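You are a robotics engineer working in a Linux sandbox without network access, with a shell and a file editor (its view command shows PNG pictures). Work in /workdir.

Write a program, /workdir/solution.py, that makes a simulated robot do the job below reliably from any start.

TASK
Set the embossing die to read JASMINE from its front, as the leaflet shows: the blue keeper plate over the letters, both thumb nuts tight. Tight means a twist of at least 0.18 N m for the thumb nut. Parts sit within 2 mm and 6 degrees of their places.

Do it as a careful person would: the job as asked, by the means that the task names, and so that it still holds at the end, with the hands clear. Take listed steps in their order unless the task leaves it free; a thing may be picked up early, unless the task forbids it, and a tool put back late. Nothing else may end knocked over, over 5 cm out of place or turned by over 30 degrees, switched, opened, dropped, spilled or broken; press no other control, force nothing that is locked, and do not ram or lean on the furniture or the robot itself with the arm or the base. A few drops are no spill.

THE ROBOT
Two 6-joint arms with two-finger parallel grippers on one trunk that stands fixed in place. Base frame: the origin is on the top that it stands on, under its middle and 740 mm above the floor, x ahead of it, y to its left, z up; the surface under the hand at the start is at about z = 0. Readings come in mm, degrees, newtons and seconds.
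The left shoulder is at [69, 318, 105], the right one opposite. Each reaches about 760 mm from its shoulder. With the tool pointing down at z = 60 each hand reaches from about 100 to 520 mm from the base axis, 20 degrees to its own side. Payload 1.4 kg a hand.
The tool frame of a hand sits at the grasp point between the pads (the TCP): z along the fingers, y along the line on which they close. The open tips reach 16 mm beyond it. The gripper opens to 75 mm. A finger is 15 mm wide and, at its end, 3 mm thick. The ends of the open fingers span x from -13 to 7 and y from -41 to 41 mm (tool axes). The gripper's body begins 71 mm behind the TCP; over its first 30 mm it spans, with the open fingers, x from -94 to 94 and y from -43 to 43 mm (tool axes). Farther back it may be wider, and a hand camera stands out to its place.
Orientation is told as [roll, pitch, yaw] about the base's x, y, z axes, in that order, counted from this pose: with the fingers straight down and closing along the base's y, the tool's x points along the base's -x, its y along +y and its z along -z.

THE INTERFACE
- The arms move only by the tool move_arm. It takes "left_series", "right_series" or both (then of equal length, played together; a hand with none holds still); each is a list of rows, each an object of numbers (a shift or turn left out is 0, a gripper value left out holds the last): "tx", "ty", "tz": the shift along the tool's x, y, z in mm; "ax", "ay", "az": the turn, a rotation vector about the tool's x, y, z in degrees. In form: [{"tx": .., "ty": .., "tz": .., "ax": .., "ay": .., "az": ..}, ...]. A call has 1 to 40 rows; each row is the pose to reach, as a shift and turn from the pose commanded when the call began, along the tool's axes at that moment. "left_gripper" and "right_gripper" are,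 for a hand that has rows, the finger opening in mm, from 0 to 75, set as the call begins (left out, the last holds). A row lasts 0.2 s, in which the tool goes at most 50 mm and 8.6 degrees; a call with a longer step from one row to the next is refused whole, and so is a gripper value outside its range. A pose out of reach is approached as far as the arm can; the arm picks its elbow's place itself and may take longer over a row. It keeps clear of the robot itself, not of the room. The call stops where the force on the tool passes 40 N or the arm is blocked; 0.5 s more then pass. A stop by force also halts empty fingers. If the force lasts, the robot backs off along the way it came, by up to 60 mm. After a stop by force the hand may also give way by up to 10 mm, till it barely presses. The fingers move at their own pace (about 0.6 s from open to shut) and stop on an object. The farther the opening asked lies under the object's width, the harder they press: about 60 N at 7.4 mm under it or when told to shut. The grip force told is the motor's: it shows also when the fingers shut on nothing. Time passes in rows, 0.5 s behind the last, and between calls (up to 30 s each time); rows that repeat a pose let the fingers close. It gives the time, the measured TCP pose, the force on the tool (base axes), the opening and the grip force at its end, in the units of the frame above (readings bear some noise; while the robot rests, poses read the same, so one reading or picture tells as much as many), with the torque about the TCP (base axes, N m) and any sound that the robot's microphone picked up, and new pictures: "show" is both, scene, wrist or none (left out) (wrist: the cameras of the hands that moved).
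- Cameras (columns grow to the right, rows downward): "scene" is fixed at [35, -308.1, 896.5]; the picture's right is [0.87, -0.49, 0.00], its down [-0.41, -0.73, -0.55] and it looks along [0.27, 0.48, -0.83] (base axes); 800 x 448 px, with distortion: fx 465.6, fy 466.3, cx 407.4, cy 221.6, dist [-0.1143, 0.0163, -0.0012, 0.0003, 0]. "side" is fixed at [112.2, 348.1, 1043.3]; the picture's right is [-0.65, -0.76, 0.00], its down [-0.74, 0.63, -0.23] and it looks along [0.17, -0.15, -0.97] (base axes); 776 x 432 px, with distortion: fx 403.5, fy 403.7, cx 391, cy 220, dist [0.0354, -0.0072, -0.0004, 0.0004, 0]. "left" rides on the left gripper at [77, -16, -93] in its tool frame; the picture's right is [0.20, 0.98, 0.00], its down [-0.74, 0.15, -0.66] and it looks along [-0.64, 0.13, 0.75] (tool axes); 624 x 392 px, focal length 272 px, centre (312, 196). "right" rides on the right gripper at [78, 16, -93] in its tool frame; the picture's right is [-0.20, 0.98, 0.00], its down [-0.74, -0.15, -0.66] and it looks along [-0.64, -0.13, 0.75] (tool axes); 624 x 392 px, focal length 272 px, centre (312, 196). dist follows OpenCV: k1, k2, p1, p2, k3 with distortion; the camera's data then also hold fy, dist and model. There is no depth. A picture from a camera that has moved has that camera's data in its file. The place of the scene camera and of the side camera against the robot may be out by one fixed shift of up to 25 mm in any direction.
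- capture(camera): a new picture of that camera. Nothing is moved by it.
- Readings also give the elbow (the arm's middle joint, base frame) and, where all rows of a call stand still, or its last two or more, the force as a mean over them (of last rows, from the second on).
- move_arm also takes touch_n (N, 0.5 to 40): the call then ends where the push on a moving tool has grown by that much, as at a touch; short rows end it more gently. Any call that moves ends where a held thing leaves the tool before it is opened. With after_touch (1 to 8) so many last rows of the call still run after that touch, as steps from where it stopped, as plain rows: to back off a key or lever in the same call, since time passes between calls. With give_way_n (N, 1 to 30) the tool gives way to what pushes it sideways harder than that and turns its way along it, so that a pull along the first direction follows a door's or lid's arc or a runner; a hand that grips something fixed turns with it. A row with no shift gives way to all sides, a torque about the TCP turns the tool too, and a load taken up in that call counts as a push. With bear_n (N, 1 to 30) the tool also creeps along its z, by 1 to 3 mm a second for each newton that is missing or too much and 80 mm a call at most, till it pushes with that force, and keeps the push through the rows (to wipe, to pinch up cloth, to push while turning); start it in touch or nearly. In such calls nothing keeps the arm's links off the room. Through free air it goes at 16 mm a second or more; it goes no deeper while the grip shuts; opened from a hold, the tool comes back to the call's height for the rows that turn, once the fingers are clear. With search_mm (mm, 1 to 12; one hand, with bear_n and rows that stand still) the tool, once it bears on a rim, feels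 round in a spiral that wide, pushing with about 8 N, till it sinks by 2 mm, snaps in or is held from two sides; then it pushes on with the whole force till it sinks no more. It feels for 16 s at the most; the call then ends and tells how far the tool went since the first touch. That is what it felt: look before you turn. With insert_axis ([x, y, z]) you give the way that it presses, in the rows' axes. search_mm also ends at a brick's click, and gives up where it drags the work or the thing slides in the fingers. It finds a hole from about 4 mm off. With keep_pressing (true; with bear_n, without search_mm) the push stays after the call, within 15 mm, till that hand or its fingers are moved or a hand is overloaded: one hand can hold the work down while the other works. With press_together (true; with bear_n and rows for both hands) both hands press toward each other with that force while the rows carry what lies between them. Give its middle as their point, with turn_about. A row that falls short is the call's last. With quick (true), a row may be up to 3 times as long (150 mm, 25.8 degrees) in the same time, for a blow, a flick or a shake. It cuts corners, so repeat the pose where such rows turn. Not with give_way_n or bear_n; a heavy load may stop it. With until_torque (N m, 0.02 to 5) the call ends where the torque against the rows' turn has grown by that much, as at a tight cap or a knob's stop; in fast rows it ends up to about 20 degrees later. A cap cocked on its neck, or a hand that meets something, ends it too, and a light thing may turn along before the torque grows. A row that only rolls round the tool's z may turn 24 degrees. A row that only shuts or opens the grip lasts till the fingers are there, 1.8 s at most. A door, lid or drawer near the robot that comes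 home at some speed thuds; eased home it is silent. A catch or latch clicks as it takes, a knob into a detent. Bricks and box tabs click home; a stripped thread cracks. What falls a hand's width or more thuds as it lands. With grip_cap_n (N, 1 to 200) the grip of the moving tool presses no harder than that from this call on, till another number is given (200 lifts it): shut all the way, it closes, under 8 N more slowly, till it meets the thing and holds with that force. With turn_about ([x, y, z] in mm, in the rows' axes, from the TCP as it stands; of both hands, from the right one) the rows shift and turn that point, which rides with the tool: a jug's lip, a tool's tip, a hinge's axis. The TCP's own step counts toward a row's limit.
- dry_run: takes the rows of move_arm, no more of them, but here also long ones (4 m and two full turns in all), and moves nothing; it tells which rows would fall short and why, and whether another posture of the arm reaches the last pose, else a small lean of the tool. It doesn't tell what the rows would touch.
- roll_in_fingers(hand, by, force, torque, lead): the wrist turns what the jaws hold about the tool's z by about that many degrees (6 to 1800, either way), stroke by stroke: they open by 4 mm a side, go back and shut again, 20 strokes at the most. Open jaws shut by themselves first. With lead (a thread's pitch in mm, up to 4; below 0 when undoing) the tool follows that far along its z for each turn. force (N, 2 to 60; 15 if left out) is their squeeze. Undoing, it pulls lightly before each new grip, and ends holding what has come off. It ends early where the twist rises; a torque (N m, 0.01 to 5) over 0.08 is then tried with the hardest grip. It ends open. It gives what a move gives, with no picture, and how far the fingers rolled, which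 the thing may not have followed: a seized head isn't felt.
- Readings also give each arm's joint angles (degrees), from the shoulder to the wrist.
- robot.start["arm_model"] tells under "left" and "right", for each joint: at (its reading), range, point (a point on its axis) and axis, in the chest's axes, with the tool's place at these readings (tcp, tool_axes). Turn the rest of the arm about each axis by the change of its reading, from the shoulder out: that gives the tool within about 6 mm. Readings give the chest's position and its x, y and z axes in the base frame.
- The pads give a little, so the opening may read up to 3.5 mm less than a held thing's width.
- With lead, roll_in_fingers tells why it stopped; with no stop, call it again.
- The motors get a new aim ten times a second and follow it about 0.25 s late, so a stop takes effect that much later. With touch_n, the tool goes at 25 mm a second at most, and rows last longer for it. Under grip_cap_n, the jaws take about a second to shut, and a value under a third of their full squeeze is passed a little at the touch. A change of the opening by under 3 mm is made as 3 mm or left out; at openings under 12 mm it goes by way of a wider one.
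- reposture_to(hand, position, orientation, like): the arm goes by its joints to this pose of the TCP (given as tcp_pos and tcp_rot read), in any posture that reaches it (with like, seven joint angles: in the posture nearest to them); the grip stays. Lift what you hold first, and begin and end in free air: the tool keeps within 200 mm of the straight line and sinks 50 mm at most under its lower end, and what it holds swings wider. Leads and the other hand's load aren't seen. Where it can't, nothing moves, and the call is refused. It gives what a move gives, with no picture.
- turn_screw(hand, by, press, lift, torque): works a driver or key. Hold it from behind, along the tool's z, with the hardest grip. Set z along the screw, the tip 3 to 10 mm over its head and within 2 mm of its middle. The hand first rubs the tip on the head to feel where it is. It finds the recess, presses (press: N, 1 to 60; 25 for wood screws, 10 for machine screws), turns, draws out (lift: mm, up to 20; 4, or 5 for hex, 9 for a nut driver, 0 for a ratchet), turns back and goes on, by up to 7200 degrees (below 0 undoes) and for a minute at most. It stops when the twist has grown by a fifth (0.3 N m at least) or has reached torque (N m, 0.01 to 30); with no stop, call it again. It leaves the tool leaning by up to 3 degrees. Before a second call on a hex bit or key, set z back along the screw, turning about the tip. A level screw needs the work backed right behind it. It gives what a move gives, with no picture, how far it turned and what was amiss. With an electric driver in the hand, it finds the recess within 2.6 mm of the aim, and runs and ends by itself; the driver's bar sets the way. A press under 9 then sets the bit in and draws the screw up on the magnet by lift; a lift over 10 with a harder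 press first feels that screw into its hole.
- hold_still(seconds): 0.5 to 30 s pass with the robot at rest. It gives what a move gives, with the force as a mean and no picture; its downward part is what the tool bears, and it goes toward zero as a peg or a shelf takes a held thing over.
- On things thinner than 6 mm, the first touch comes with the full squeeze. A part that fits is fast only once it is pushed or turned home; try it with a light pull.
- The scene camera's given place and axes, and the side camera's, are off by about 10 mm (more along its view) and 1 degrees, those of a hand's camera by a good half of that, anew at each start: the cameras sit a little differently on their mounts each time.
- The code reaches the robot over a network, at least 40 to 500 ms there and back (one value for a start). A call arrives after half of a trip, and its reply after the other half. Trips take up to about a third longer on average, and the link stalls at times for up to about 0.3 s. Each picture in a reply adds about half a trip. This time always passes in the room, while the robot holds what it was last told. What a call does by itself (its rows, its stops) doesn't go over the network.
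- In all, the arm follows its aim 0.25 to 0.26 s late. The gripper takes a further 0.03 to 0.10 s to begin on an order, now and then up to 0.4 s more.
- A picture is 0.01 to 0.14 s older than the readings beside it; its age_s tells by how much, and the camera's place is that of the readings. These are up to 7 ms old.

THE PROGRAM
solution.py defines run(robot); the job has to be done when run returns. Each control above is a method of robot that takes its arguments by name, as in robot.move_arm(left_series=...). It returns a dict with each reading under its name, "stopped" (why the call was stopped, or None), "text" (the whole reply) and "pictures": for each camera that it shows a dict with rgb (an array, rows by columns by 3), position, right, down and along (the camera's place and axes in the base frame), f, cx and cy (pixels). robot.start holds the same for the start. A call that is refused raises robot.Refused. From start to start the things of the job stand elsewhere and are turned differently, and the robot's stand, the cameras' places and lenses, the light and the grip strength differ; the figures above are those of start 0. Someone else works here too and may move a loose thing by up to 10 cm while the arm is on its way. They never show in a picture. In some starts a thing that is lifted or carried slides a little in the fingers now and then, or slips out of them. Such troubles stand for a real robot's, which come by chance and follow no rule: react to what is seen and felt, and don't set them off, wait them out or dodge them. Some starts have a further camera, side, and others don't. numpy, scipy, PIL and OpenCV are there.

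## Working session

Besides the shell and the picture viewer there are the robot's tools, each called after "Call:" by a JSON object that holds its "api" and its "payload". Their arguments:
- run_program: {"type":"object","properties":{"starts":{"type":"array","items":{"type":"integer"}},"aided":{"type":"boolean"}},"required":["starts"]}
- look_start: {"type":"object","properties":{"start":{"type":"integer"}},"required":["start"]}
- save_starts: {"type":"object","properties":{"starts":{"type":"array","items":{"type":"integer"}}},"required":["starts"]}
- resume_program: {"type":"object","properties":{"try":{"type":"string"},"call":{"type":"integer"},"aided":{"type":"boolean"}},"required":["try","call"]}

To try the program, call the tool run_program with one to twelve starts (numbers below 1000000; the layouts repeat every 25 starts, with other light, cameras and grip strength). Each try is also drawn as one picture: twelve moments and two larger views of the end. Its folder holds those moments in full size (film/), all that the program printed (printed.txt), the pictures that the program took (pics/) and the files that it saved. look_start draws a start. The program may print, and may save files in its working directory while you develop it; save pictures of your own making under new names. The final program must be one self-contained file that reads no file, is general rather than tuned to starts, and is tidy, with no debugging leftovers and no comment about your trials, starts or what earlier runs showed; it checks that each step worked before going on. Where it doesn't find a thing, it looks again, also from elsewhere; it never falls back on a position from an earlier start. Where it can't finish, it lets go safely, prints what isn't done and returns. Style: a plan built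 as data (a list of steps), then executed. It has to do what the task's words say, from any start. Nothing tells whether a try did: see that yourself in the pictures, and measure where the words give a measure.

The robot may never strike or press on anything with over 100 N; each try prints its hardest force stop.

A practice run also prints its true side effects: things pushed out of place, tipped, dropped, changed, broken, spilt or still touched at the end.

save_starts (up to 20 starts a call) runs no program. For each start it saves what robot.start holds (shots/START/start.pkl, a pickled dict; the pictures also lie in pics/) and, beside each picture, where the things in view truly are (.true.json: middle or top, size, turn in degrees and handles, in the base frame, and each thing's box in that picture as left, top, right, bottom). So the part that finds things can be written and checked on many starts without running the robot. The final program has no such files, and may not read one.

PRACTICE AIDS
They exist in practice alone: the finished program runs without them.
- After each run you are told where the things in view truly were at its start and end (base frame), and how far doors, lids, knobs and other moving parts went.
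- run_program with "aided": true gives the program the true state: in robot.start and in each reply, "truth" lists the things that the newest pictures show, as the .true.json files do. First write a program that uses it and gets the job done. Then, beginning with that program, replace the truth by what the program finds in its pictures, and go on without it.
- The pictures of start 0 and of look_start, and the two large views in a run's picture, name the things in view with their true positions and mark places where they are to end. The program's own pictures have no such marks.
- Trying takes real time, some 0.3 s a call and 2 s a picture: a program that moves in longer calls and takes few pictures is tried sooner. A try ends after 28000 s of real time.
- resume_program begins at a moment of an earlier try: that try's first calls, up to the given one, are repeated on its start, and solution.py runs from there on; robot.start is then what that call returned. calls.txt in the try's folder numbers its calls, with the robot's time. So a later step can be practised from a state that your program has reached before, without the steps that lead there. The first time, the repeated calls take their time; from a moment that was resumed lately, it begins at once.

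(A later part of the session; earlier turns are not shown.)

```bash
cd /workdir && cat src/50_hand.py src/60_grasp.py
```

```text
# ---------------------------------------------------------------- one arm and its hand

# What is wrong with an arm's readings: six joint offsets, six sags, six plays,
# an offset of the tool, and a shift of the base.
ERROR_MEAN = np.r_[np.zeros(12), -0.2, np.zeros(14)]
ERROR_SPREAD = np.array([1.5, 1.5, 2, 3.5, 3, 2.5, 0.01, 0.6, 0.6, 0.8, 0.8, 0.4,
                         0.15, 0.1, 0.1, 0.1, 0.15, 0.15, 1.2, 1.2, 1.5, 0.5, 0.5, 0.5, 5, 5, 0.5])
LAG = np.array([0.2, 0.7, 0.5, 0.45, 0.3, 0.4])  # how far friction keeps the joints behind their command
TREMOR = np.array([0.3, 0.7, -0.7, 0.55, 0.4, 0.5])  # a shake of the joints that just overcomes it
STIFFNESS = np.array([80, 80, 80, 10, 10, 10]) * np.radians(1000)  # N mm a degree
WEIGHTS = {"block": 0.4, "nut": 0.7, "plate": 1.85}


class Trouble(Exception):
    """A step did not go as it should."""


def levers(side, joints, point=(0, 0, 0)):
    """The torque on each joint from a unit weight at a point of the tool."""
    links = link_poses(side, joints)
    return np.stack([(apply(link, axis) - link[..., :3, 3]) * np.cross(UP, apply(links[-1], point) - link[..., :3, 3])
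                     for link, axis in zip(links, joint_layout(side)[1])], -2).sum(-1)


def joint_errors(side, joints, errors, push=0.0):
    return errors[..., :6] + errors[..., 6:12] * levers(side, joints) / 300 + errors[..., 12:18] * push


def true_tool(side, joints, errors, push=0.0):
    tool = link_poses(side, joints + joint_errors(side, joints, errors, push))[-1] @ nudge(errors[..., 18:24])
    return shifted(tool, errors[..., 24:])


def camera_of(picture):
    return pose(picture["position"], Rotation.from_matrix(
        np.array([picture[k] for k in ("right", "down", "along")]).T).as_matrix())


class Hand:
    """Moves an arm in true poses, and keeps track of its readings, its command and what it holds."""

    def __init__(self, robot, side, things):
        self.robot, self.side, self.things = robot, side, things
        self.other, self.load, self.hold = None, None, None
        self.parked, self.doubt = False, 4.0  # doubt: by how many degrees the tool may be misread
        self.errors, self.command, self.anchored = ERROR_MEAN, None, False
        self.note(robot.start)
        self.command = self.reading
        self.mount = self.told_mount = inverse(self.reading) @ camera_of(robot.start["pictures"][side])
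        self.goal, self.open_view = self.tool, View(robot.start["pictures"][side])
        mask_fingers(self.open_view, self.mount, 75)

    def note(self, reply):
        def told(name):
            return reply[f"{self.side}_{name}"]
        self.reply, self.width, self.force = reply, told("gripper_width"), np.array(told("wrist_force"))
        self.torque = np.array(told("wrist_torque"))
        axes = Rotation.from_euler("xyz", told("tcp_rot"), degrees=True).as_matrix() @ TOOL_DOWN
        self.reading = pose(told("tcp_pos"), axes)
        self.joints = solve_joints(self.side, self.reading)
        if not np.isfinite(self.joints).all():
            self.joints = np.delete(np.array(told("joint angles"), float), 2)
        self.push = np.zeros(6) if self.command is None else np.nan_to_num(
            np.tanh((solve_joints(self.side, self.command) - self.joints) / 0.3))

    @property
    def tool(self):
        return true_tool(self.side, self.joints, self.errors, self.push)

    @property
    def base(self):
        return joint_layout(self.side)[0][0]

    def aim(self, tool):
        """The joint readings at which the tool truly has this pose."""
        joints = solve_joints(self.side, shifted(tool, -self.errors[24:]) @ inverse(nudge(self.errors[18:24])))
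        return joints - joint_errors(self.side, joints - self.errors[:6], self.errors)

    # -------- what is possible

    def balls(self, joints, opening=None, loaded=True):
        load = self.load if loaded else None
        extra = [np.c_[apply(self.hold, load.balls()[:, :3]), load.balls()[:, 3]]] if load else []
        joints = np.atleast_2d(joints)
        return arm_balls(link_poses(self.side, joints + self.errors[:6]), true_tool(self.side, joints, self.errors),
                         self.width if opening is None else opening, extra)

    def room(self, joints, opening=None, ignore=(), alone=False, wary=0.0):
        """How far the arm keeps from everything, in each of these postures; alone leaves out the other arm and the load."""
        centres, radii = self.other.balls(self.other.joints)
        others = None if alone else (centres[0][radii > 18], radii[radii > 18] + 25)
        things = [thing for thing in self.things if thing not in (self.load, self.other.load, *ignore)]
        return clearance(*self.balls(joints, opening, not alone), things, others, wary)

    def sees(self, tools, points):
        """For each pose of the tool: the share of the points that its camera has in view past the open fingers."""
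        pixels = self.open_view.pixels(apply(inverse(tools @ self.mount), points))
        return View.sample(self.open_view.clear, pixels).mean(1)

    def leeway(self, joints):
        """How many degrees each posture keeps from the ends of the joints' ranges and from a straight elbow."""
        limits = JOINT_LIMITS + np.array([0, 0, 17, 0, 8, 0])[:, None] * (1, 0) - np.eye(6)[4][:, None] * (0, 8)
        return np.nan_to_num(np.minimum(joints - limits[:, 0], limits[:, 1] - joints).min(-1), nan=-99)

    def way_to(self, goal):
        """Postures that lead from the present one to the goal without coming close to anything."""
        ends = np.array([self.joints, goal])
        tools, rooms = true_tool(self.side, ends, self.errors), self.room(ends)

        def passable(a, b):
            postures = between(a, b, 1.2)
            away = np.linalg.norm(link_poses(self.side, postures)[-1][:, None, :3, 3]
                                  - link_poses(self.side, ends)[-1][:, :3, 3], axis=-1)
            return (self.room(postures) >= np.minimum((rooms - 1.5 + 0.12 * away).min(1), 22)).all()

        if passable(*ends):
            return ends
        nodes = []
        for tool, joints in zip(tools, ends):
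            inward = (self.base - tool[:3, 3]) * (1, 1, 0)
            steps = [up * UP + back * inward / norm(inward) for up in (30, 70, 140, 230) for back in (0, 60, 140)]
            steps += [shift + 30 * UP for shift in grid((-70, 0, 70), (-70, 0, 70), 0)]
            nodes += list(self.aim(shifted(tool, steps)))
            nodes += [(joints[0], *bend, 90, joints[5]) for bend in ((-25, 135, 60), (-10, 90, 70), (15, 55, 70))]
        nodes = np.vstack([nodes, np.random.default_rng(0).uniform(
            (ends[:, 0].min() - 25, -35, 45, 0, 70, -90), (ends[:, 0].max() + 25, 45, 145, 85, 110, 90), (60, 6))])
        nodes = nodes[self.leeway(nodes) > 2]
        way = shortest_way(np.vstack([ends[0], nodes[self.room(nodes) > 0], goal]), passable)
        if way is None:
            raise Trouble(f"the {self.side} arm finds no free way")
        return way

    # -------- moving

    def play(self, poses, opening=None, may_stop=False, **options):
        """Run rows through these poses, which are given as the arm reads them."""
        self.anchor()
        if opening is not None:
            options[f"{self.side}_gripper"] = float(opening)
        ends = np.concatenate([self.command[None], poses])
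        parts = (np.linalg.norm(gap(ends[:-1], ends[1:]).reshape(-1, 2, 3), axis=2) / (48, 8.3)).max(1) // 1 + 1
        poses = [moved(a, gap(a, b) * (k + 1) / n) for a, b, n in zip(ends, ends[1:], parts) for k in range(int(n))]
        for first in range(0, len(poses), 40):
            part = np.array(poses[first:first + 40])
            steps = inverse(self.command) @ part
            rows = [dict(zip(("tx", "ty", "tz", "ax", "ay", "az"), row))
                    for row in np.c_[steps[:, :3, 3], rot_vector(steps)].tolist()]
            reply = self.robot.move_arm(**{f"{self.side}_series": rows}, **options)
            self.command = part[-1]
            self.note(reply)
            if reply["stopped"] or "out of reach" in reply["text"]:
                self.anchored = False
            if reply["stopped"]:
                if not may_stop:
                    raise Trouble(f"the {self.side} arm was stopped: {reply['stopped']}")
                return reply["stopped"]
        return None

    def anchor(self):
        """After a call that fell short: command the pose that is read, so that the command is known again."""
        if not self.anchored:
            angles = Rotation.from_matrix(self.reading[:3, :3] @ TOOL_DOWN).as_euler("xyz", degrees=True)
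            self.command = self.reading
            with contextlib.suppress(self.robot.Refused):
                self.note(self.robot.reposture_to(hand=self.side, position=self.reading[:3, 3].tolist(),
                                                  orientation=angles.tolist(), like=self.reply[f"{self.side}_joint angles"]))
                self.anchored = True

    def drive(self, postures, press=0.0, **options):
        """One row for each posture, commanded so that the soft joints bear the load and press down with press."""
        if self.load:
            postures = postures - WEIGHTS[self.load.kind] * levers(self.side, postures, self.hold[:3, 3]) / STIFFNESS
        postures = postures + press * levers(self.side, postures, TIP) / STIFFNESS
        return self.play(link_poses(self.side, postures)[-1], **options)

    def follow(self, postures, step=30.0, **options):
        """Move through postures, with rows of at most step mm that start and end gently and lead the friction."""
        postures = np.vstack([between(a, b, 0.5)[:-1] for a, b in zip(postures, postures[1:])] + [postures[-1]])
        poses = link_poses(self.side, postures)[-1]
        gaps = gap(poses[:-1], poses[1:])
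        length = np.r_[0, np.cumsum(np.maximum.reduce([
            np.linalg.norm(gaps[:, :3], axis=1) / step, np.linalg.norm(gaps[:, 3:], axis=1) / 7,
            np.abs(np.diff(postures, axis=0)).max(1) / 8]))]
        count = int(length[-1]) + 2
        marks = np.clip((np.arange(count + 1) - 0.5) / (count - 1), 0, 1) * length[-1]
        rows = np.stack([np.interp(marks, length, postures[:, k]) for k in range(6)], 1)
        leads = itertools.accumulate(np.diff(rows, axis=0), lambda lead, change: np.clip(lead + 4 * change, -LAG, LAG),
                                     initial=np.zeros(6))
        return self.drive(rows[1:] + np.array(list(leads))[1:], **options)

    def travel(self, tool, parking=False, **options):
        """Move the tool to a pose by a free way, with the other arm parked."""
        goal = self.aim(tool)
        if self.leeway(goal) < 0:
            raise Trouble(f"the {self.side} arm cannot reach that far")
        if not parking:
            self.other.park()
        self.goal, self.parked = tool, False
        self.follow(self.way_to(goal), 25.0 if self.load else 40.0, **options)
        if not self.anchored or np.abs(self.joints - goal).max() > 2.5:
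            self.anchored = False
            self.follow(np.array([self.joints, goal]), 10.0)

    def park(self):
        """Draw the arm back to its own side."""
        if not self.parked:
            postures = np.array([(-swing, -18, 108, 65, 90, 0) for swing in (50, 70, 90, 110)], float)
            best = postures[np.argmax(self.room(postures, 75, alone=True))]
            self.travel(true_tool(self.side, best, self.errors), parking=True)
            self.parked = True

    def line(self, start, end, count):
        postures = self.aim(moved(start, np.linspace(0, 1, count + 1)[:, None] * gap(start, end)))
        if self.leeway(postures[1:]).min() < -1.5:
            raise Trouble(f"the {self.side} arm cannot reach that far")
        return np.where(np.isfinite(postures), postures, self.joints)

    def glide(self, tool, step=10.0, **options):
        """Move the tool in a straight line."""
        postures = self.line(self.tool, tool, int(norm(gap(self.tool, tool)) / 8) + 1)
        self.goal = tool
        return self.follow(postures, step, **options)

    def settle(self, tool, within=1.0, height=1.5, tries=4):
        """Bring the tool to a pose close by: a dying tremor shakes off the joints' friction."""
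        tremor = np.r_[np.linspace(2.4, 0.7, 11) * (-1) ** np.arange(11), 0][:, None] * TREMOR
        aim = tool
        for attempt in range(tries):
            miss = gap(self.tool, tool)
            if norm(miss[:2]) < within and abs(miss[2]) < height and norm(miss[3:]) < within:
                break
            aim = moved(aim, 0.8 * miss) if attempt else aim
            self.drive(self.line(self.tool, aim, 1)[-1] + tremor)
        self.goal = tool

    def grip(self, opening, **options):
        self.anchor()
        self.play([self.command] * 2, opening, **options)

    def look(self):
        self.anchor()
        self.play([self.command], show="wrist")
        view = View(self.reply["pictures"][self.side], self.tool @ self.mount)
        view.opening = self.width
        mask_fingers(view, self.mount, self.width)
        return view

    def learn_mount(self):
        """Find the camera's place on the tool, from the fingers nearly shut and open."""
        views = []
        for opening in (16, 75):
            self.grip(opening)
            views.insert(0, self.look())
            views[0].clear[:] = 1
        mount, share = find_mount(views, self.told_mount)
        self.mount = mount if share > 0.4 else self.told_mount.copy()


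class Calibration:
    """Learns the arms' errors from sightings of things that lie level at a known height, and of the fixed die."""

    def __init__(self, hands):
        self.hands, self.sightings, self.die = hands, [], None

    def add(self, hand, found, height, is_die=False):
        if sum(s[0] is hand and s[3] == is_die and norm(s[1] - hand.joints) < 6 for s in self.sightings) >= 2:
            return
        lever = np.eye(6)
        lever[:3, 3:] = np.radians(np.cross(np.eye(3), found.pose[:3, 3] - hand.tool[:3, 3]).T)
        spread = 6 * np.linalg.inv(found.information + np.eye(6) / 400) \
            + lever @ np.diag(np.array([0.5, 0.5, 0.6, 0.2, 0.2, 0.2]) ** 2) @ lever.T
        if not is_die:
            spread += np.diag([1e6, 1e6, 0, 0, 0, 1e6])
        elif self.die is None:
            self.die = np.r_[found.pose[:2, 3], yaw_of(found.pose)]
        self.sightings.append((hand, hand.joints, hand.push, is_die, inverse(hand.tool) @ found.pose,
                               flat(*found.pose[:2, 3], height, yaw_of(found.pose)),
                               np.linalg.inv(np.linalg.cholesky(spread))))
        self.solve()

    def turn_die(self):
        """The die turns out to stand the other way round."""
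        half_turn = flat(0, 0, 0, 180)
        self.die[2] += 180
        self.sightings = [(*s[:4], s[4] @ half_turn, s[5] @ half_turn, s[6]) for s in self.sightings]

    def misses(self, errors, dies):
        result = []
        for k, hand in enumerate(self.hands):
            own = [s[1:] for s in self.sightings if s[0] is hand]
            if own:
                joints, push, is_die, seen, level, weight = map(np.array, zip(*own))
                seen = true_tool(hand.side, joints, errors[:, k, None], push) @ seen
                result.append((weight @ gap(np.where(is_die[:, None, None], dies, level), seen)[..., None])[..., 0])
        return np.concatenate(result, 1)

    def solve(self):
        state = np.r_[self.hands[0].errors, self.hands[1].errors, np.zeros(3) if self.die is None else self.die]
        mean, prior = np.r_[ERROR_MEAN, ERROR_MEAN, state[-3:]], np.r_[ERROR_SPREAD, ERROR_SPREAD, [1e3] * 3] ** -2.0
        for turn in range(4):
            states = state + np.vstack([0 * state, 0.01 * np.eye(len(state))])
            misses = self.misses(states[:, :-3].reshape(len(states), 2, -1),
                                 flat(states[:, -3], states[:, -2], DIE_TOP, states[:, -1])[:, None])
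            trust = np.repeat(1 / (1 + (misses[0] ** 2).sum(1) / (12 if turn else 400)), 6)
            slopes = (misses[1:] - misses[0]).reshape(len(state), -1) * 100
            state = state + np.linalg.solve((slopes * trust) @ slopes.T + np.diag(prior),
                                            prior * (mean - state) - slopes @ (trust * misses[0].ravel()))
        self.hands[0].errors, self.hands[1].errors = state[:-3].reshape(2, -1)
        self.die = None if self.die is None else state[-3:]


# ---------------------------------------------------------------- ways to hold the parts

TIP = np.array([0.5, 0.0, 16.3])
WIDTHS = {"block": 18.0, "plate": 48.0, "nut": 28.4}
RIM_TILT, RIM_OPENING = 66.0, 22.0


def facing(yaw, tilt):
    """Tool axes with the fingers pointing down, and by tilt toward the direction yaw."""
    return rot((0, 0, yaw)) @ rot((0, -tilt, 0)) @ TOOL_DOWN


def pinch(yaw, tilt, ahead, height, at=(0, 0, 0)):
    """The tool's pose with its tip so far ahead of a point and so high above it."""
    axes = facing(yaw, tilt)
    return pose(at + rot((0, 0, yaw)) @ (ahead, 0, height) - axes @ TIP, axes)


def nut_pinch(yaw, tilt):
    return pinch(yaw, tilt, 0.13 * tilt - 2, 6.5 + 0.03 * tilt)


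def grasps(kind):
    """The tool's poses in the part's own frame, and what each costs."""
    if kind == "block":
        found = [(pinch(yaw, tilt, 0.22 * tilt - 3.4, 14.5 + 0.03 * tilt), abs(tilt - 8) / 25)
                 for yaw in (0, 180) for tilt in (-10, 0, 8, 16, 24, 30, 35, 38, 40, 42, 44, 48, 52)]
    elif kind == "nut":
        found = [(nut_pinch(yaw, tilt), tilt / 25) for yaw in range(0, 360, 15) for tilt in (0, 10, 20, 28, 34, 40, 45)]
    else:
        found = [(pinch(yaw, tilt, 0.08 * tilt - 1, 2 + 0.08 * tilt), tilt / 25)
                 for yaw in (0, 180) for tilt in (0, 8, 16, 24, 30, 35, 40, 44)]
    return np.array([grasp for grasp, _ in found]), np.array([cost for _, cost in found])


def fetching_grasps(kind):
    """Grasps that serve only to bring a part nearer: across a block, or with one finger under a rim
    and the other on top, where the hand lies nearly flat and reaches farthest."""
    if kind == "block":
        tools = [pinch(yaw, tilt, 0.22 * tilt - 3.4, 14.5 + 0.03 * tilt) for yaw in (90, 270) for tilt in range(0, 51, 10)]
        return np.array(tools), np.tile(np.arange(6) * 0.4, 2)
    if kind == "nut":
        found = [(yaw, rot((0, 0, yaw)) @ (-9.5, 0, 3.5), 3) for yaw in range(0, 360, 5)]
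    else:
        found = [(end + turn, rot((0, 0, end)) @ (-108, -0.3 * turn, -9), 3 + abs(turn) / 30)
                 for end in (0, 180) for turn in range(-50, 51, 10)]
    tools = [pinch(yaw, RIM_TILT, 0, 0, lower_tip - RIM_OPENING / 2 * facing(yaw, RIM_TILT)[:, 0])
             @ pose(axes=rot((0, 0, roll))) for yaw, lower_tip, _ in found for roll in (-90, 90)]
    return np.array(tools), np.repeat([cost for _, _, cost in found], 2)


def by_rim(tools):
    return np.abs(tools[..., 2, 1]) > 0.6


def above(tools, height):
    """The poses from which these grasps are reached; a rim is reached from behind."""
    return shifted(tools, height * UP - 32 * by_rim(tools)[..., None] * tools[..., :3, 2] * (1, 1, 0))


def awkwardness(hand, tools, opening=None, ignore=(), lift=35.0, wary=0.0):
    """How awkward it is to work at each of these tool poses and above it; infinite where it cannot be done.
    Without an opening, only the joints count."""
    joints = hand.aim(np.stack([tools, above(tools, lift)]).reshape(2, -1, 4, 4))
    leeway = hand.leeway(joints).min(0)
    room = np.where(leeway > 2, 9.0, -1.0)
    if opening is not None and (leeway > 2).any():
        room[leeway > 2] = hand.room(joints[0, leeway > 2], opening, ignore=ignore, alone=True, wary=wary) + 1
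    cost = np.where(room >= 0, 5 / np.maximum(leeway, 2) + 1 / (np.maximum(room, 0) + 0.7), np.inf)
    return cost.reshape(tools.shape[:-2])


def between_pads(hold, kind):
    """The part's pose in the tool's frame once the pads have centred it and squared it up."""
    axis = np.argmax(np.abs(hold[1, :3]))
    normal, pivot = hold[:3, axis] * np.sign(hold[1, axis]), apply(inverse(hold), TIP)
    pivot[axis] = {"block": 15.0, "plate": 4.0, "nut": 12.0}[kind] * (axis == 2)
    if kind == "nut" and axis < 2:
        normal, pivot = (0, 1, 0) - hold[1, 2] * hold[:3, 2], np.array([0, 0, 12.0])
    axes = rot(np.degrees(np.cross(normal, (0, 1, 0)))) @ hold[:3, :3]
    return pose(apply(hold, pivot) * (1, 0, 1) - axes @ pivot, axes)


def vantages(hand, point, distances, steepness=0.3):
    """Tool poses from which the hand's camera has the point in view, best first, with their costs."""
    spots = [apply(hand.mount, distance * np.array(ray))
             for distance in distances for ray in ((0, -0.24, 0.97), (0, 0, 1))]
    axes = np.array([facing(yaw, tilt) for yaw in range(0, 360, 15) for tilt in (-15, 0, 12, 24, 36, 46)])
    tools = np.concatenate([pose(point - axes @ spot, axes) for spot in spots])
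    joints, eyes = hand.aim(tools), (tools @ hand.mount)[:, :3, 3]
    leeway, away = hand.leeway(joints), np.linalg.norm(eyes - point, axis=1)
    steep = (eyes[:, 2] - point[2]) / away
    keep = (leeway > 5) & (steep > steepness) & (tools[:, 2, 3] > 65)
    if keep.any():
        keep[keep] = hand.room(joints[keep], 75, alone=True) > 10 + 7 * hand.doubt
    for thing in hand.things:
        if thing.kind in ("leaflet", "pole") and keep.any():
            keep[keep] = ~thing.hides(eyes[keep], point)
    costs = (4 / leeway + 2.5 * (1 - steep) + away / 150 + np.abs(joints - hand.joints).max(1) / 200)[keep]
    return tools[keep][np.argsort(costs)], np.sort(costs)
```

```bash
cd /workdir && cat src/70_bench.py
```

```text
# ---------------------------------------------------------------- finding out what lies where

WORD, SYMMETRIC = "JASMINE", "SINO"
REACHED = (np.array([330.0, 100.0]), (560, 620))  # the middle and the half size of the part of the bench that is searched
ALL_YAWS = {"die": np.arange(0, 180, 4), "tray": np.arange(0, 180, 4), "plate": np.arange(0, 180, 4), "nut": [0],
            "block": [0, 45, 90, 135]}


def levelled(where, level):
    return flat(*where[:2, 3], level, yaw_of(where))


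def best_fit(view, shape, guesses, spread, reaches, hidden=None):
    """The best fit from several level guesses, leaving out those that end up leaning."""
    fits = [fit([view], shape, guess, spread, reaches, hidden) for guess in guesses]
    return max(fits, key=lambda found: (lean_of(found.pose) < 2 + 2.5 * spread[3], found.merit()))


def filled_die_shape(parts):
    """The shape of the die with these blocks, and perhaps the plate, on their seats."""
    blocks = [part for part in parts if part.kind == "block"]

    def shape(eye, view):
        samples = die_shape(eye, view)
        if len(parts) > len(blocks):
            samples = np.vstack([samples[~behind_boxes(samples[:, :3], eye, PLATE_BOXES, 0.7)], plate_shape(eye, view)])
        for block in blocks:
            samples = samples[~Thing("block", block.seat).hides(samples[:, :3], eye)]
        return np.vstack([samples] + [placed(letter_edges(block.letter, eye - block.seat[:3, 3]), shifted(block.seat, UP))
                                      for block in blocks])
    return shape


class Bench:
    """The things on the bench and the arms that look for them."""

    def __init__(self, robot):
        self.robot, self.things = robot, [Thing("pole", pose())]
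        self.hands = left, right = [Hand(robot, side, self.things) for side in SIDES]
        left.other, right.other = right, left
        self.calibration = Calibration(self.hands)
        self.views = {name: self.without_arms(View(picture))
                      for name, picture in robot.start["pictures"].items() if name not in SIDES}
        self.glimpses, self.close_views, self.faces = [], [], {}

    def all(self, kind):
        return [thing for thing in self.things if thing.kind == kind]

    def block(self, letter):
        return next((block for block in self.all("block") if block.letter == letter), None)

    @property
    def die(self):
        return self.all("die")[0]

    # -------- the fixed cameras

    def without_arms(self, view):
        for hand in self.hands:
            centres, radii = hand.balls(hand.joints)
            centres = apply(inverse(view.camera), centres[0])
            for pixel, size in zip(view.pixels(centres), view.focal[0] * (radii + 8) / np.maximum(centres[:, 2], 100)):
                cv2.circle(view.clear, (int(pixel[0]), int(pixel[1])), int(size), 0, -1)
        return view

    def refresh_views(self):
        for hand in self.hands:
            hand.park()
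        for name, view in self.views.items():
            self.views[name] = self.without_arms(View(self.robot.capture(camera=name)["pictures"][name], view.camera))

    def candidates(self, kind, count=1):
        """The likeliest places [(score, pose, camera)] of a kind of thing."""
        centre, span = np.r_[REACHED[0], LEVELS[kind][0]], REACHED[1]
        step = 2.5 if kind in ("nut", "block") else 5
        found = [(score, where, name) for name, view in self.views.items()
                 for score, where in search([view], PATTERNS[kind], centre, span, step, ALL_YAWS[kind], count)]
        return sorted(found, key=lambda candidate: -candidate[0])

    def find_leaflet(self, margin):
        """The leaflet stands facing the die."""
        views = [*self.views.values(), *self.close_views]
        found = [search(views, PATTERNS["leaflet"], np.r_[REACHED[0], 0], REACHED[1], 8, yaw + np.arange(0, 30, 3))[0]
                 for yaw in range(0, 360, 30)]
        sights = [apply(inverse(where), self.die.pose[:3, 3]) for _, where in found]
        found = [candidate for candidate, (x, y, _) in zip(found, sights) if -y > 0.6 * abs(x) + 100]
        self.things[:] = [thing for thing in self.things if thing.kind != "leaflet"]
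        if found:
            self.things.append(Thing("leaflet", max(found, key=lambda candidate: candidate[0])[1], margin))

    def survey(self):
        """A first, rough place for everything."""
        del self.things[1:]
        for kind in ("die", "tray", "plate"):
            found = self.candidates(kind)
            self.things.append(Thing(kind, found[0][1], 50))
            self.glimpses += [(self.things[-1], where, name) for _, where, name in found]
        self.find_leaflet(60)

    def correct_cameras(self):
        """Set the fixed cameras right by the things that a hand's camera has found since."""
        ends = np.array([(-110, 0, 0), (110, 0, 0)])
        for name, view in self.views.items():
            pairs = [(apply(seen, ends * np.sign(seen[:3, 0] @ thing.pose[:3, 0])), apply(thing.pose, ends))
                     for thing, seen, camera in self.glimpses if camera == name and not thing.margin]
            pairs = [pair for pair in pairs if np.linalg.norm(pair[0] - pair[1], axis=1).max() < 90]
            if pairs:
                seen, true = np.concatenate(pairs, 1)
                pixels, told = view.project(seen), view.camera

                def misses(step):
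                    return np.r_[(view.pixels(apply(inverse(moved(told, step)), true)) - pixels).ravel() / 2,
                                 step / (20, 20, 20, 1, 1, 1)]
                view.camera = moved(told, least_squares(misses, np.zeros(6), loss="soft_l1").x)
        self.glimpses = []

    # -------- the hands' cameras

    def hider(self, *seen):
        """A test for points that lie behind loose things other than those to be seen."""
        things = [thing for thing in self.things if thing.kind in WIDTHS and thing not in seen and not thing.margin]
        return lambda points, eye: np.any([np.zeros(len(points), bool)]
                                          + [thing.hides(points, eye) for thing in things], 0)

    def level_of(self, kind, where):
        if kind == "block":
            return 4.0 * (self.all("tray")[0].distance(np.r_[where[:2, 3], 2]) <= 0)
        return min(LEVELS[kind], key=lambda z: abs(z - where[2, 3]))

    def learn(self, hand, thing, found):
        """Take a sighting in; gives the thing's pose as this hand has to reckon with it here."""
        seen = inverse(hand.tool) @ found.pose
        level = self.level_of(thing.kind, found.pose)
        self.calibration.add(hand, found, level, thing.kind == "die")
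        thing.pose, thing.margin = levelled(hand.tool @ seen, level), 0
        if thing.kind == "plate" and level:
            self.things[:] = [other for other in self.things if other.kind != "rest"]
            self.things.append(Thing("rest", levelled(thing.pose, 0)))
        if thing.kind == "die":
            thing.pose = flat(*self.calibration.die[:2], DIE_TOP, self.calibration.die[2])
            for part in self.things:
                part.pose = part.pose if part.seat is None else thing.pose @ part.seat
        return hand.tool @ seen

    def see_die(self, hand, view):
        """The die's pose near where it is expected, or None."""
        parts = [part for part in self.things if part.seat is not None and part.kind != "nut"]
        spread = hand.doubt * np.array([2, 2, 1.2, 0.4, 0.4, 0.4])
        starts = [((0, 0, 0), (10, 7, 5, 3.5, 2.5, 2))] + [(start, (4, 3, 2, 2)) for start in
                                                           ((0, 0, 0), (2, 0, 0), (-2, 0, 0), (0, 2, 0), (0, -2, 0))]
        found = max((fit([view], filled_die_shape(parts), self.die.pose, spread, reaches, self.hider(*parts), 1.0, start)
                     for start, reaches in starts), key=Fit.merit)
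        return self.learn(hand, self.die, found) if found.share > 0.5 and found.count > 60 else None

    def spot(self, hand, view, thing, near, span, turn=None):
        """The thing's pose if it shows within span of a place and within turn of its yaw, else None."""
        kind, doubt = thing.kind, hand.doubt
        pattern = PATTERNS[thing.letter or kind]
        yaws = ALL_YAWS[kind] if kind != "block" else np.arange(0, 360, 8)
        if turn is not None and kind != "nut":
            yaws = yaw_of(thing.pose) + np.arange(-turn, turn + 1, 3)
        step = {"block": 0.7, "nut": 1.5}.get(kind, 2.5)
        others = [other.pose[:2, 3] for other in self.all(kind) if other is not thing and not other.margin]
        places = [(score, where) for level in LEVELS[kind] for score, where in search(
            [view], pattern, np.r_[near[:2], level], span, step, yaws, 1 if span < 30 else 3, 25)
            if score > 0.25 and all(norm(other - where[:2, 3]) > 14 for other in others)]
        if kind == "tray":
            if not places or places[0][0] < 0.6:
                return None
            thing.pose, thing.margin = places[0][1], 0
            return thing.pose
        if kind == "block":
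            places = [place for place in places if self.letter_at(view, place[1]) == thing.letter]
        guesses = [levelled(where, self.level_of(kind, where)) for _, where in places]
        if kind != "block" or thing.letter in SYMMETRIC:
            guesses = [where @ flat(0, 0, 0, 180 * (where[:3, 0] @ thing.pose[:3, 0] < 0)) for where in guesses]
        guesses += [thing.pose] * (kind == "die" and not thing.margin)
        if not guesses:
            return None
        if doubt > 2:
            guesses = [shifted(guess, z * UP) for guess in guesses for z in (-12, 0, 12)]
        spread = (15, 15, 3 * doubt, doubt, doubt, 0.1 if kind == "nut" else 4)
        reaches = (6, 5, 3.5, 2.5, 2) if kind == "block" else (14, 10, 8, 7, 5, 3.5, 2.5, 2)
        found = best_fit(view, thing.shape(), guesses, spread, reaches, self.hider(thing))
        if kind in ("die", "plate"):
            guesses = [found.pose @ pose((x, 0, 0)) for x in (-40, -20, -10, 0, 10, 20, 40)]
            found = best_fit(view, thing.shape(), guesses, spread, reaches[2:], self.hider(thing))
        if found.share < 0.55 or found.count < (25 if kind in ("block", "nut") else 150):
            return None
        return self.learn(hand, thing, found)

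    def see_again(self, hand, thing, where):
        """The pose of a thing that was just seen, now from close by; None if it is gone."""
        found = fit([hand.look()], thing.shape(), where, (1.2, 1.2, 1.2, 0.6, 0.6, 0.1 if thing.kind == "nut" else 1),
                    (8, 6, 5, 3.5, 2.5, 2), self.hider(thing), noise=1.0)
        return found.pose if found.share > 0.4 and norm(gap(where, found.pose)[:3]) < 6 else None

    @staticmethod
    def letter_scores(view, where, turns=(0, 180)):
        """For each letter: how well it shows at a place, and its best pose there."""
        yaws = np.add.outer(yaw_of(where) + np.array(turns), (-3, 0, 3)).ravel()
        return {letter: search([view], PATTERNS[letter], where[:3, 3], 4, 0.6, yaws)[0] for letter in STROKES}

    def letter_at(self, view, where):
        scores = self.letter_scores(view, where, (0, 90, 180, 270))
        return max(scores, key=lambda letter: scores[letter][0])

    def read_tray(self):
        """Find the blocks in the tray, and tell which is which."""
        tray, slots = self.all("tray")[0], []
        self.seek(tray)
        for x in (-65, 65):
            hand, view = self.look_at(apply(tray.pose, (x, 0, 30)), (150, 190, 240))
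            if hand is None:
                continue
            for score, where in search([view], PATTERNS["block"], tray.pose[:3, 3] + 4 * UP, 160, 1.5,
                                       [yaw_of(tray.pose)], 16, 24):
                if score > 0.4 and self.level_of("block", where):
                    slots.append(self.letter_scores(view, where))
        slots.sort(key=lambda slot: -max(score for score, _ in slot.values()))
        places = np.array([max(slot.values(), key=lambda found: found[0])[1][:2, 3] for slot in slots])
        slots = [slot for k, slot in enumerate(slots) if (np.linalg.norm(places[:k] - places[k], axis=1) > 18).all()]
        gone = [block.letter for block in self.all("block") if block.seat is not None or block.pose[2, 3] < 1]
        letters = [letter for letter in STROKES if letter not in gone]
        scores = np.array([[slot[letter][0] for letter in letters] for slot in slots]).reshape(-1, len(letters))
        found = {letters[j]: slots[i][letters[j]][1] for i, j in zip(*linear_sum_assignment(-scores ** 3))
                 if scores[i, j] > 0.25}
        upright = sum(where[:3, 0] for letter, where in found.items() if letter not in SYMMETRIC)
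        for letter in letters:
            if letter in found or letter in WORD:
                if self.block(letter) is None:
                    self.things.append(Thing("block", shifted(tray.pose, 4 * UP), letter=letter))
                block = self.block(letter)
                block.pose, block.margin = found.get(letter, block.pose), 0 if letter in found else 1
                if letter in SYMMETRIC and np.dot(block.pose[:3, 0], upright).sum() < 0:
                    block.pose = block.pose @ flat(0, 0, 0, 180)

    def look_at(self, point, distances=(200, 250, 320, 400), hands=None):
        """Bring the best placed hand's camera before a point; gives the hand and its view."""
        options = [(costs[0] + 0.3 * hand.parked + hand.doubt / 3, hand, tools[0])
                   for hand in hands or self.hands if not hand.load
                   for tools, costs in [vantages(hand, point, distances)] if len(tools)]
        if not options:
            return None, None
        _, hand, tool = min(options, key=lambda option: option[0])
        hand.travel(tool, opening=75)
        if hand.mount is hand.told_mount:
            hand.learn_mount()
        return hand, hand.look()

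    def leads(self, thing):
        """Places to look for a thing: where it was, where the fixed cameras suggest, then all over the bench."""
        last = thing.pose[:3, 3].copy()
        yield last
        self.refresh_views()
        known = [other.pose[:2, 3] for other in self.all(thing.kind) if other is not thing and not other.margin]
        yield from [where[:3, 3] for _, where, _ in self.candidates(thing.kind, 3 + len(known))
                    if all(norm(place - where[:2, 3]) > 25 for place in known)][:4]
        yield from sorted(grid(range(-100, 800, 210), range(-420, 700, 210), 0), key=lambda place: norm(place - last))

    def seek(self, thing):
        distances = {"block": (150, 190, 240), "nut": (150, 200, 260, 320, 400)}.get(thing.kind, (250, 300, 350, 420))
        for lead in self.leads(thing):
            hand, view = self.look_at(np.r_[lead[:2], 25], distances)
            if hand and self.spot(hand, view, thing, lead, 130) is not None:
                return hand
        raise Trouble(f"the {thing} is nowhere to be seen")

    def find_again(self, thing):
        """A thing is not where it was; a block may have gone along with its tray."""
        thing.margin = 1
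        if thing.kind == "block" and thing.pose[2, 3] > 1:
            self.read_tray()

    def calibrate(self, hand):
        """Look at the die from postures far apart, which tells the arm's errors."""
        been = []
        for k in range(9):
            spots = [(0, (250, 300, 350))] if len(been) < 2 else [(x, (180, 220, 260)) for x in (-40, 40)]
            tools = np.concatenate([vantages(hand, apply(self.die.pose, (x, 0, 0)), away, 0.45)[0] for x, away in spots])
            if len(been) == 6 or not len(tools):
                break
            shares = hand.sees(tools, apply(self.die.pose, patch(135, 30, 0, step=15)))
            tools = tools[shares >= min(0.88, shares.max() - 0.1)]
            apart = np.linalg.norm((hand.aim(tools)[:, None] - np.reshape(been, (-1, 6))) * (1, 1, 1, 1, 1, 0.5), axis=2)
            order = np.argsort(-apart.min(1, initial=1e3), kind="stable")
            hand.travel(tools[order[5 * (k - len(been)) % len(order)]], opening=75)
            if hand.mount is hand.told_mount:
                hand.learn_mount()
            view = hand.look()
            where = self.spot(hand, view, self.die, self.die.pose[:3, 3], 28 if len(been) > 2 else 70, 9)
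            if where is not None:
                been.append(hand.joints)
                self.note_faces(view, inverse(hand.tool @ hand.mount) @ where)
                self.close_views += [view] * (len(been) > 3)
                hand.doubt = (3, 3, 2, 1.5, 1, 1)[len(been) - 1]

    def note_faces(self, view, die):
        """Note how red the middle of each long face of the die looks; die is its pose in the camera's axes."""
        eye = inverse(die)[:3, 3]
        for side in (-1, 1):
            if side * eye[1] - DIE_HALF[1] > 0.2 * norm(eye):
                label = np.array([(x, side * DIE_HALF[1], z) for x in range(-20, 21, 2) for z in range(-17, -6, 2)])
                pixels = view.pixels(apply(die, label))
                if view.sample(view.clear, pixels).mean() > 0.6:
                    self.faces[side] = max(self.faces.get(side, 0), view.sample(view.map("red"), pixels).mean())

    def find_front(self):
        """The front is the long face with the red label."""
        for side in (-1, 1):
            if side not in self.faces and max(self.faces.values(), default=0) < 0.1:
                hand, view = self.look_at(apply(self.die.pose, (0, side * 90, 20)), (160, 210))
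                if hand:
                    self.note_faces(view, inverse(view.camera) @ self.die.pose)
        if not self.faces:
            raise Trouble("the front of the die cannot be seen")
        return max((-1, 1), key=lambda side: self.faces.get(side, 0.1))

    def free_spots(self, thing):
        """Level poses on the bare bench top where a thing can be set down."""
        places = grid(range(-60, 720, 30), range(-400, 660, 30), 0)
        spots = flat(places[:, :1], places[:, 1:2], 0, np.arange(0, 360, 30) + 0 * places[:, :1]).reshape(-1, 4, 4)
        balls = thing.balls()
        centres = apply(spots, balls[:, :3]) + 60 * UP
        others = [Thing(other.kind, shifted(other.pose, 60 * UP), other.margin)
                  for other in self.things if other is not thing]
        around = apply(spots, np.vstack([balls[::3, :3] * (1, 1, 0) + step for step in grid((-22, 22), (-22, 22), 0)]))
        bare = np.max([view.looks("table", around) for view in self.views.values()], 0)
        return spots[(clearance(centres, balls[:, 3], others) > 24) & (bare.mean(1) > 0.7)]
```

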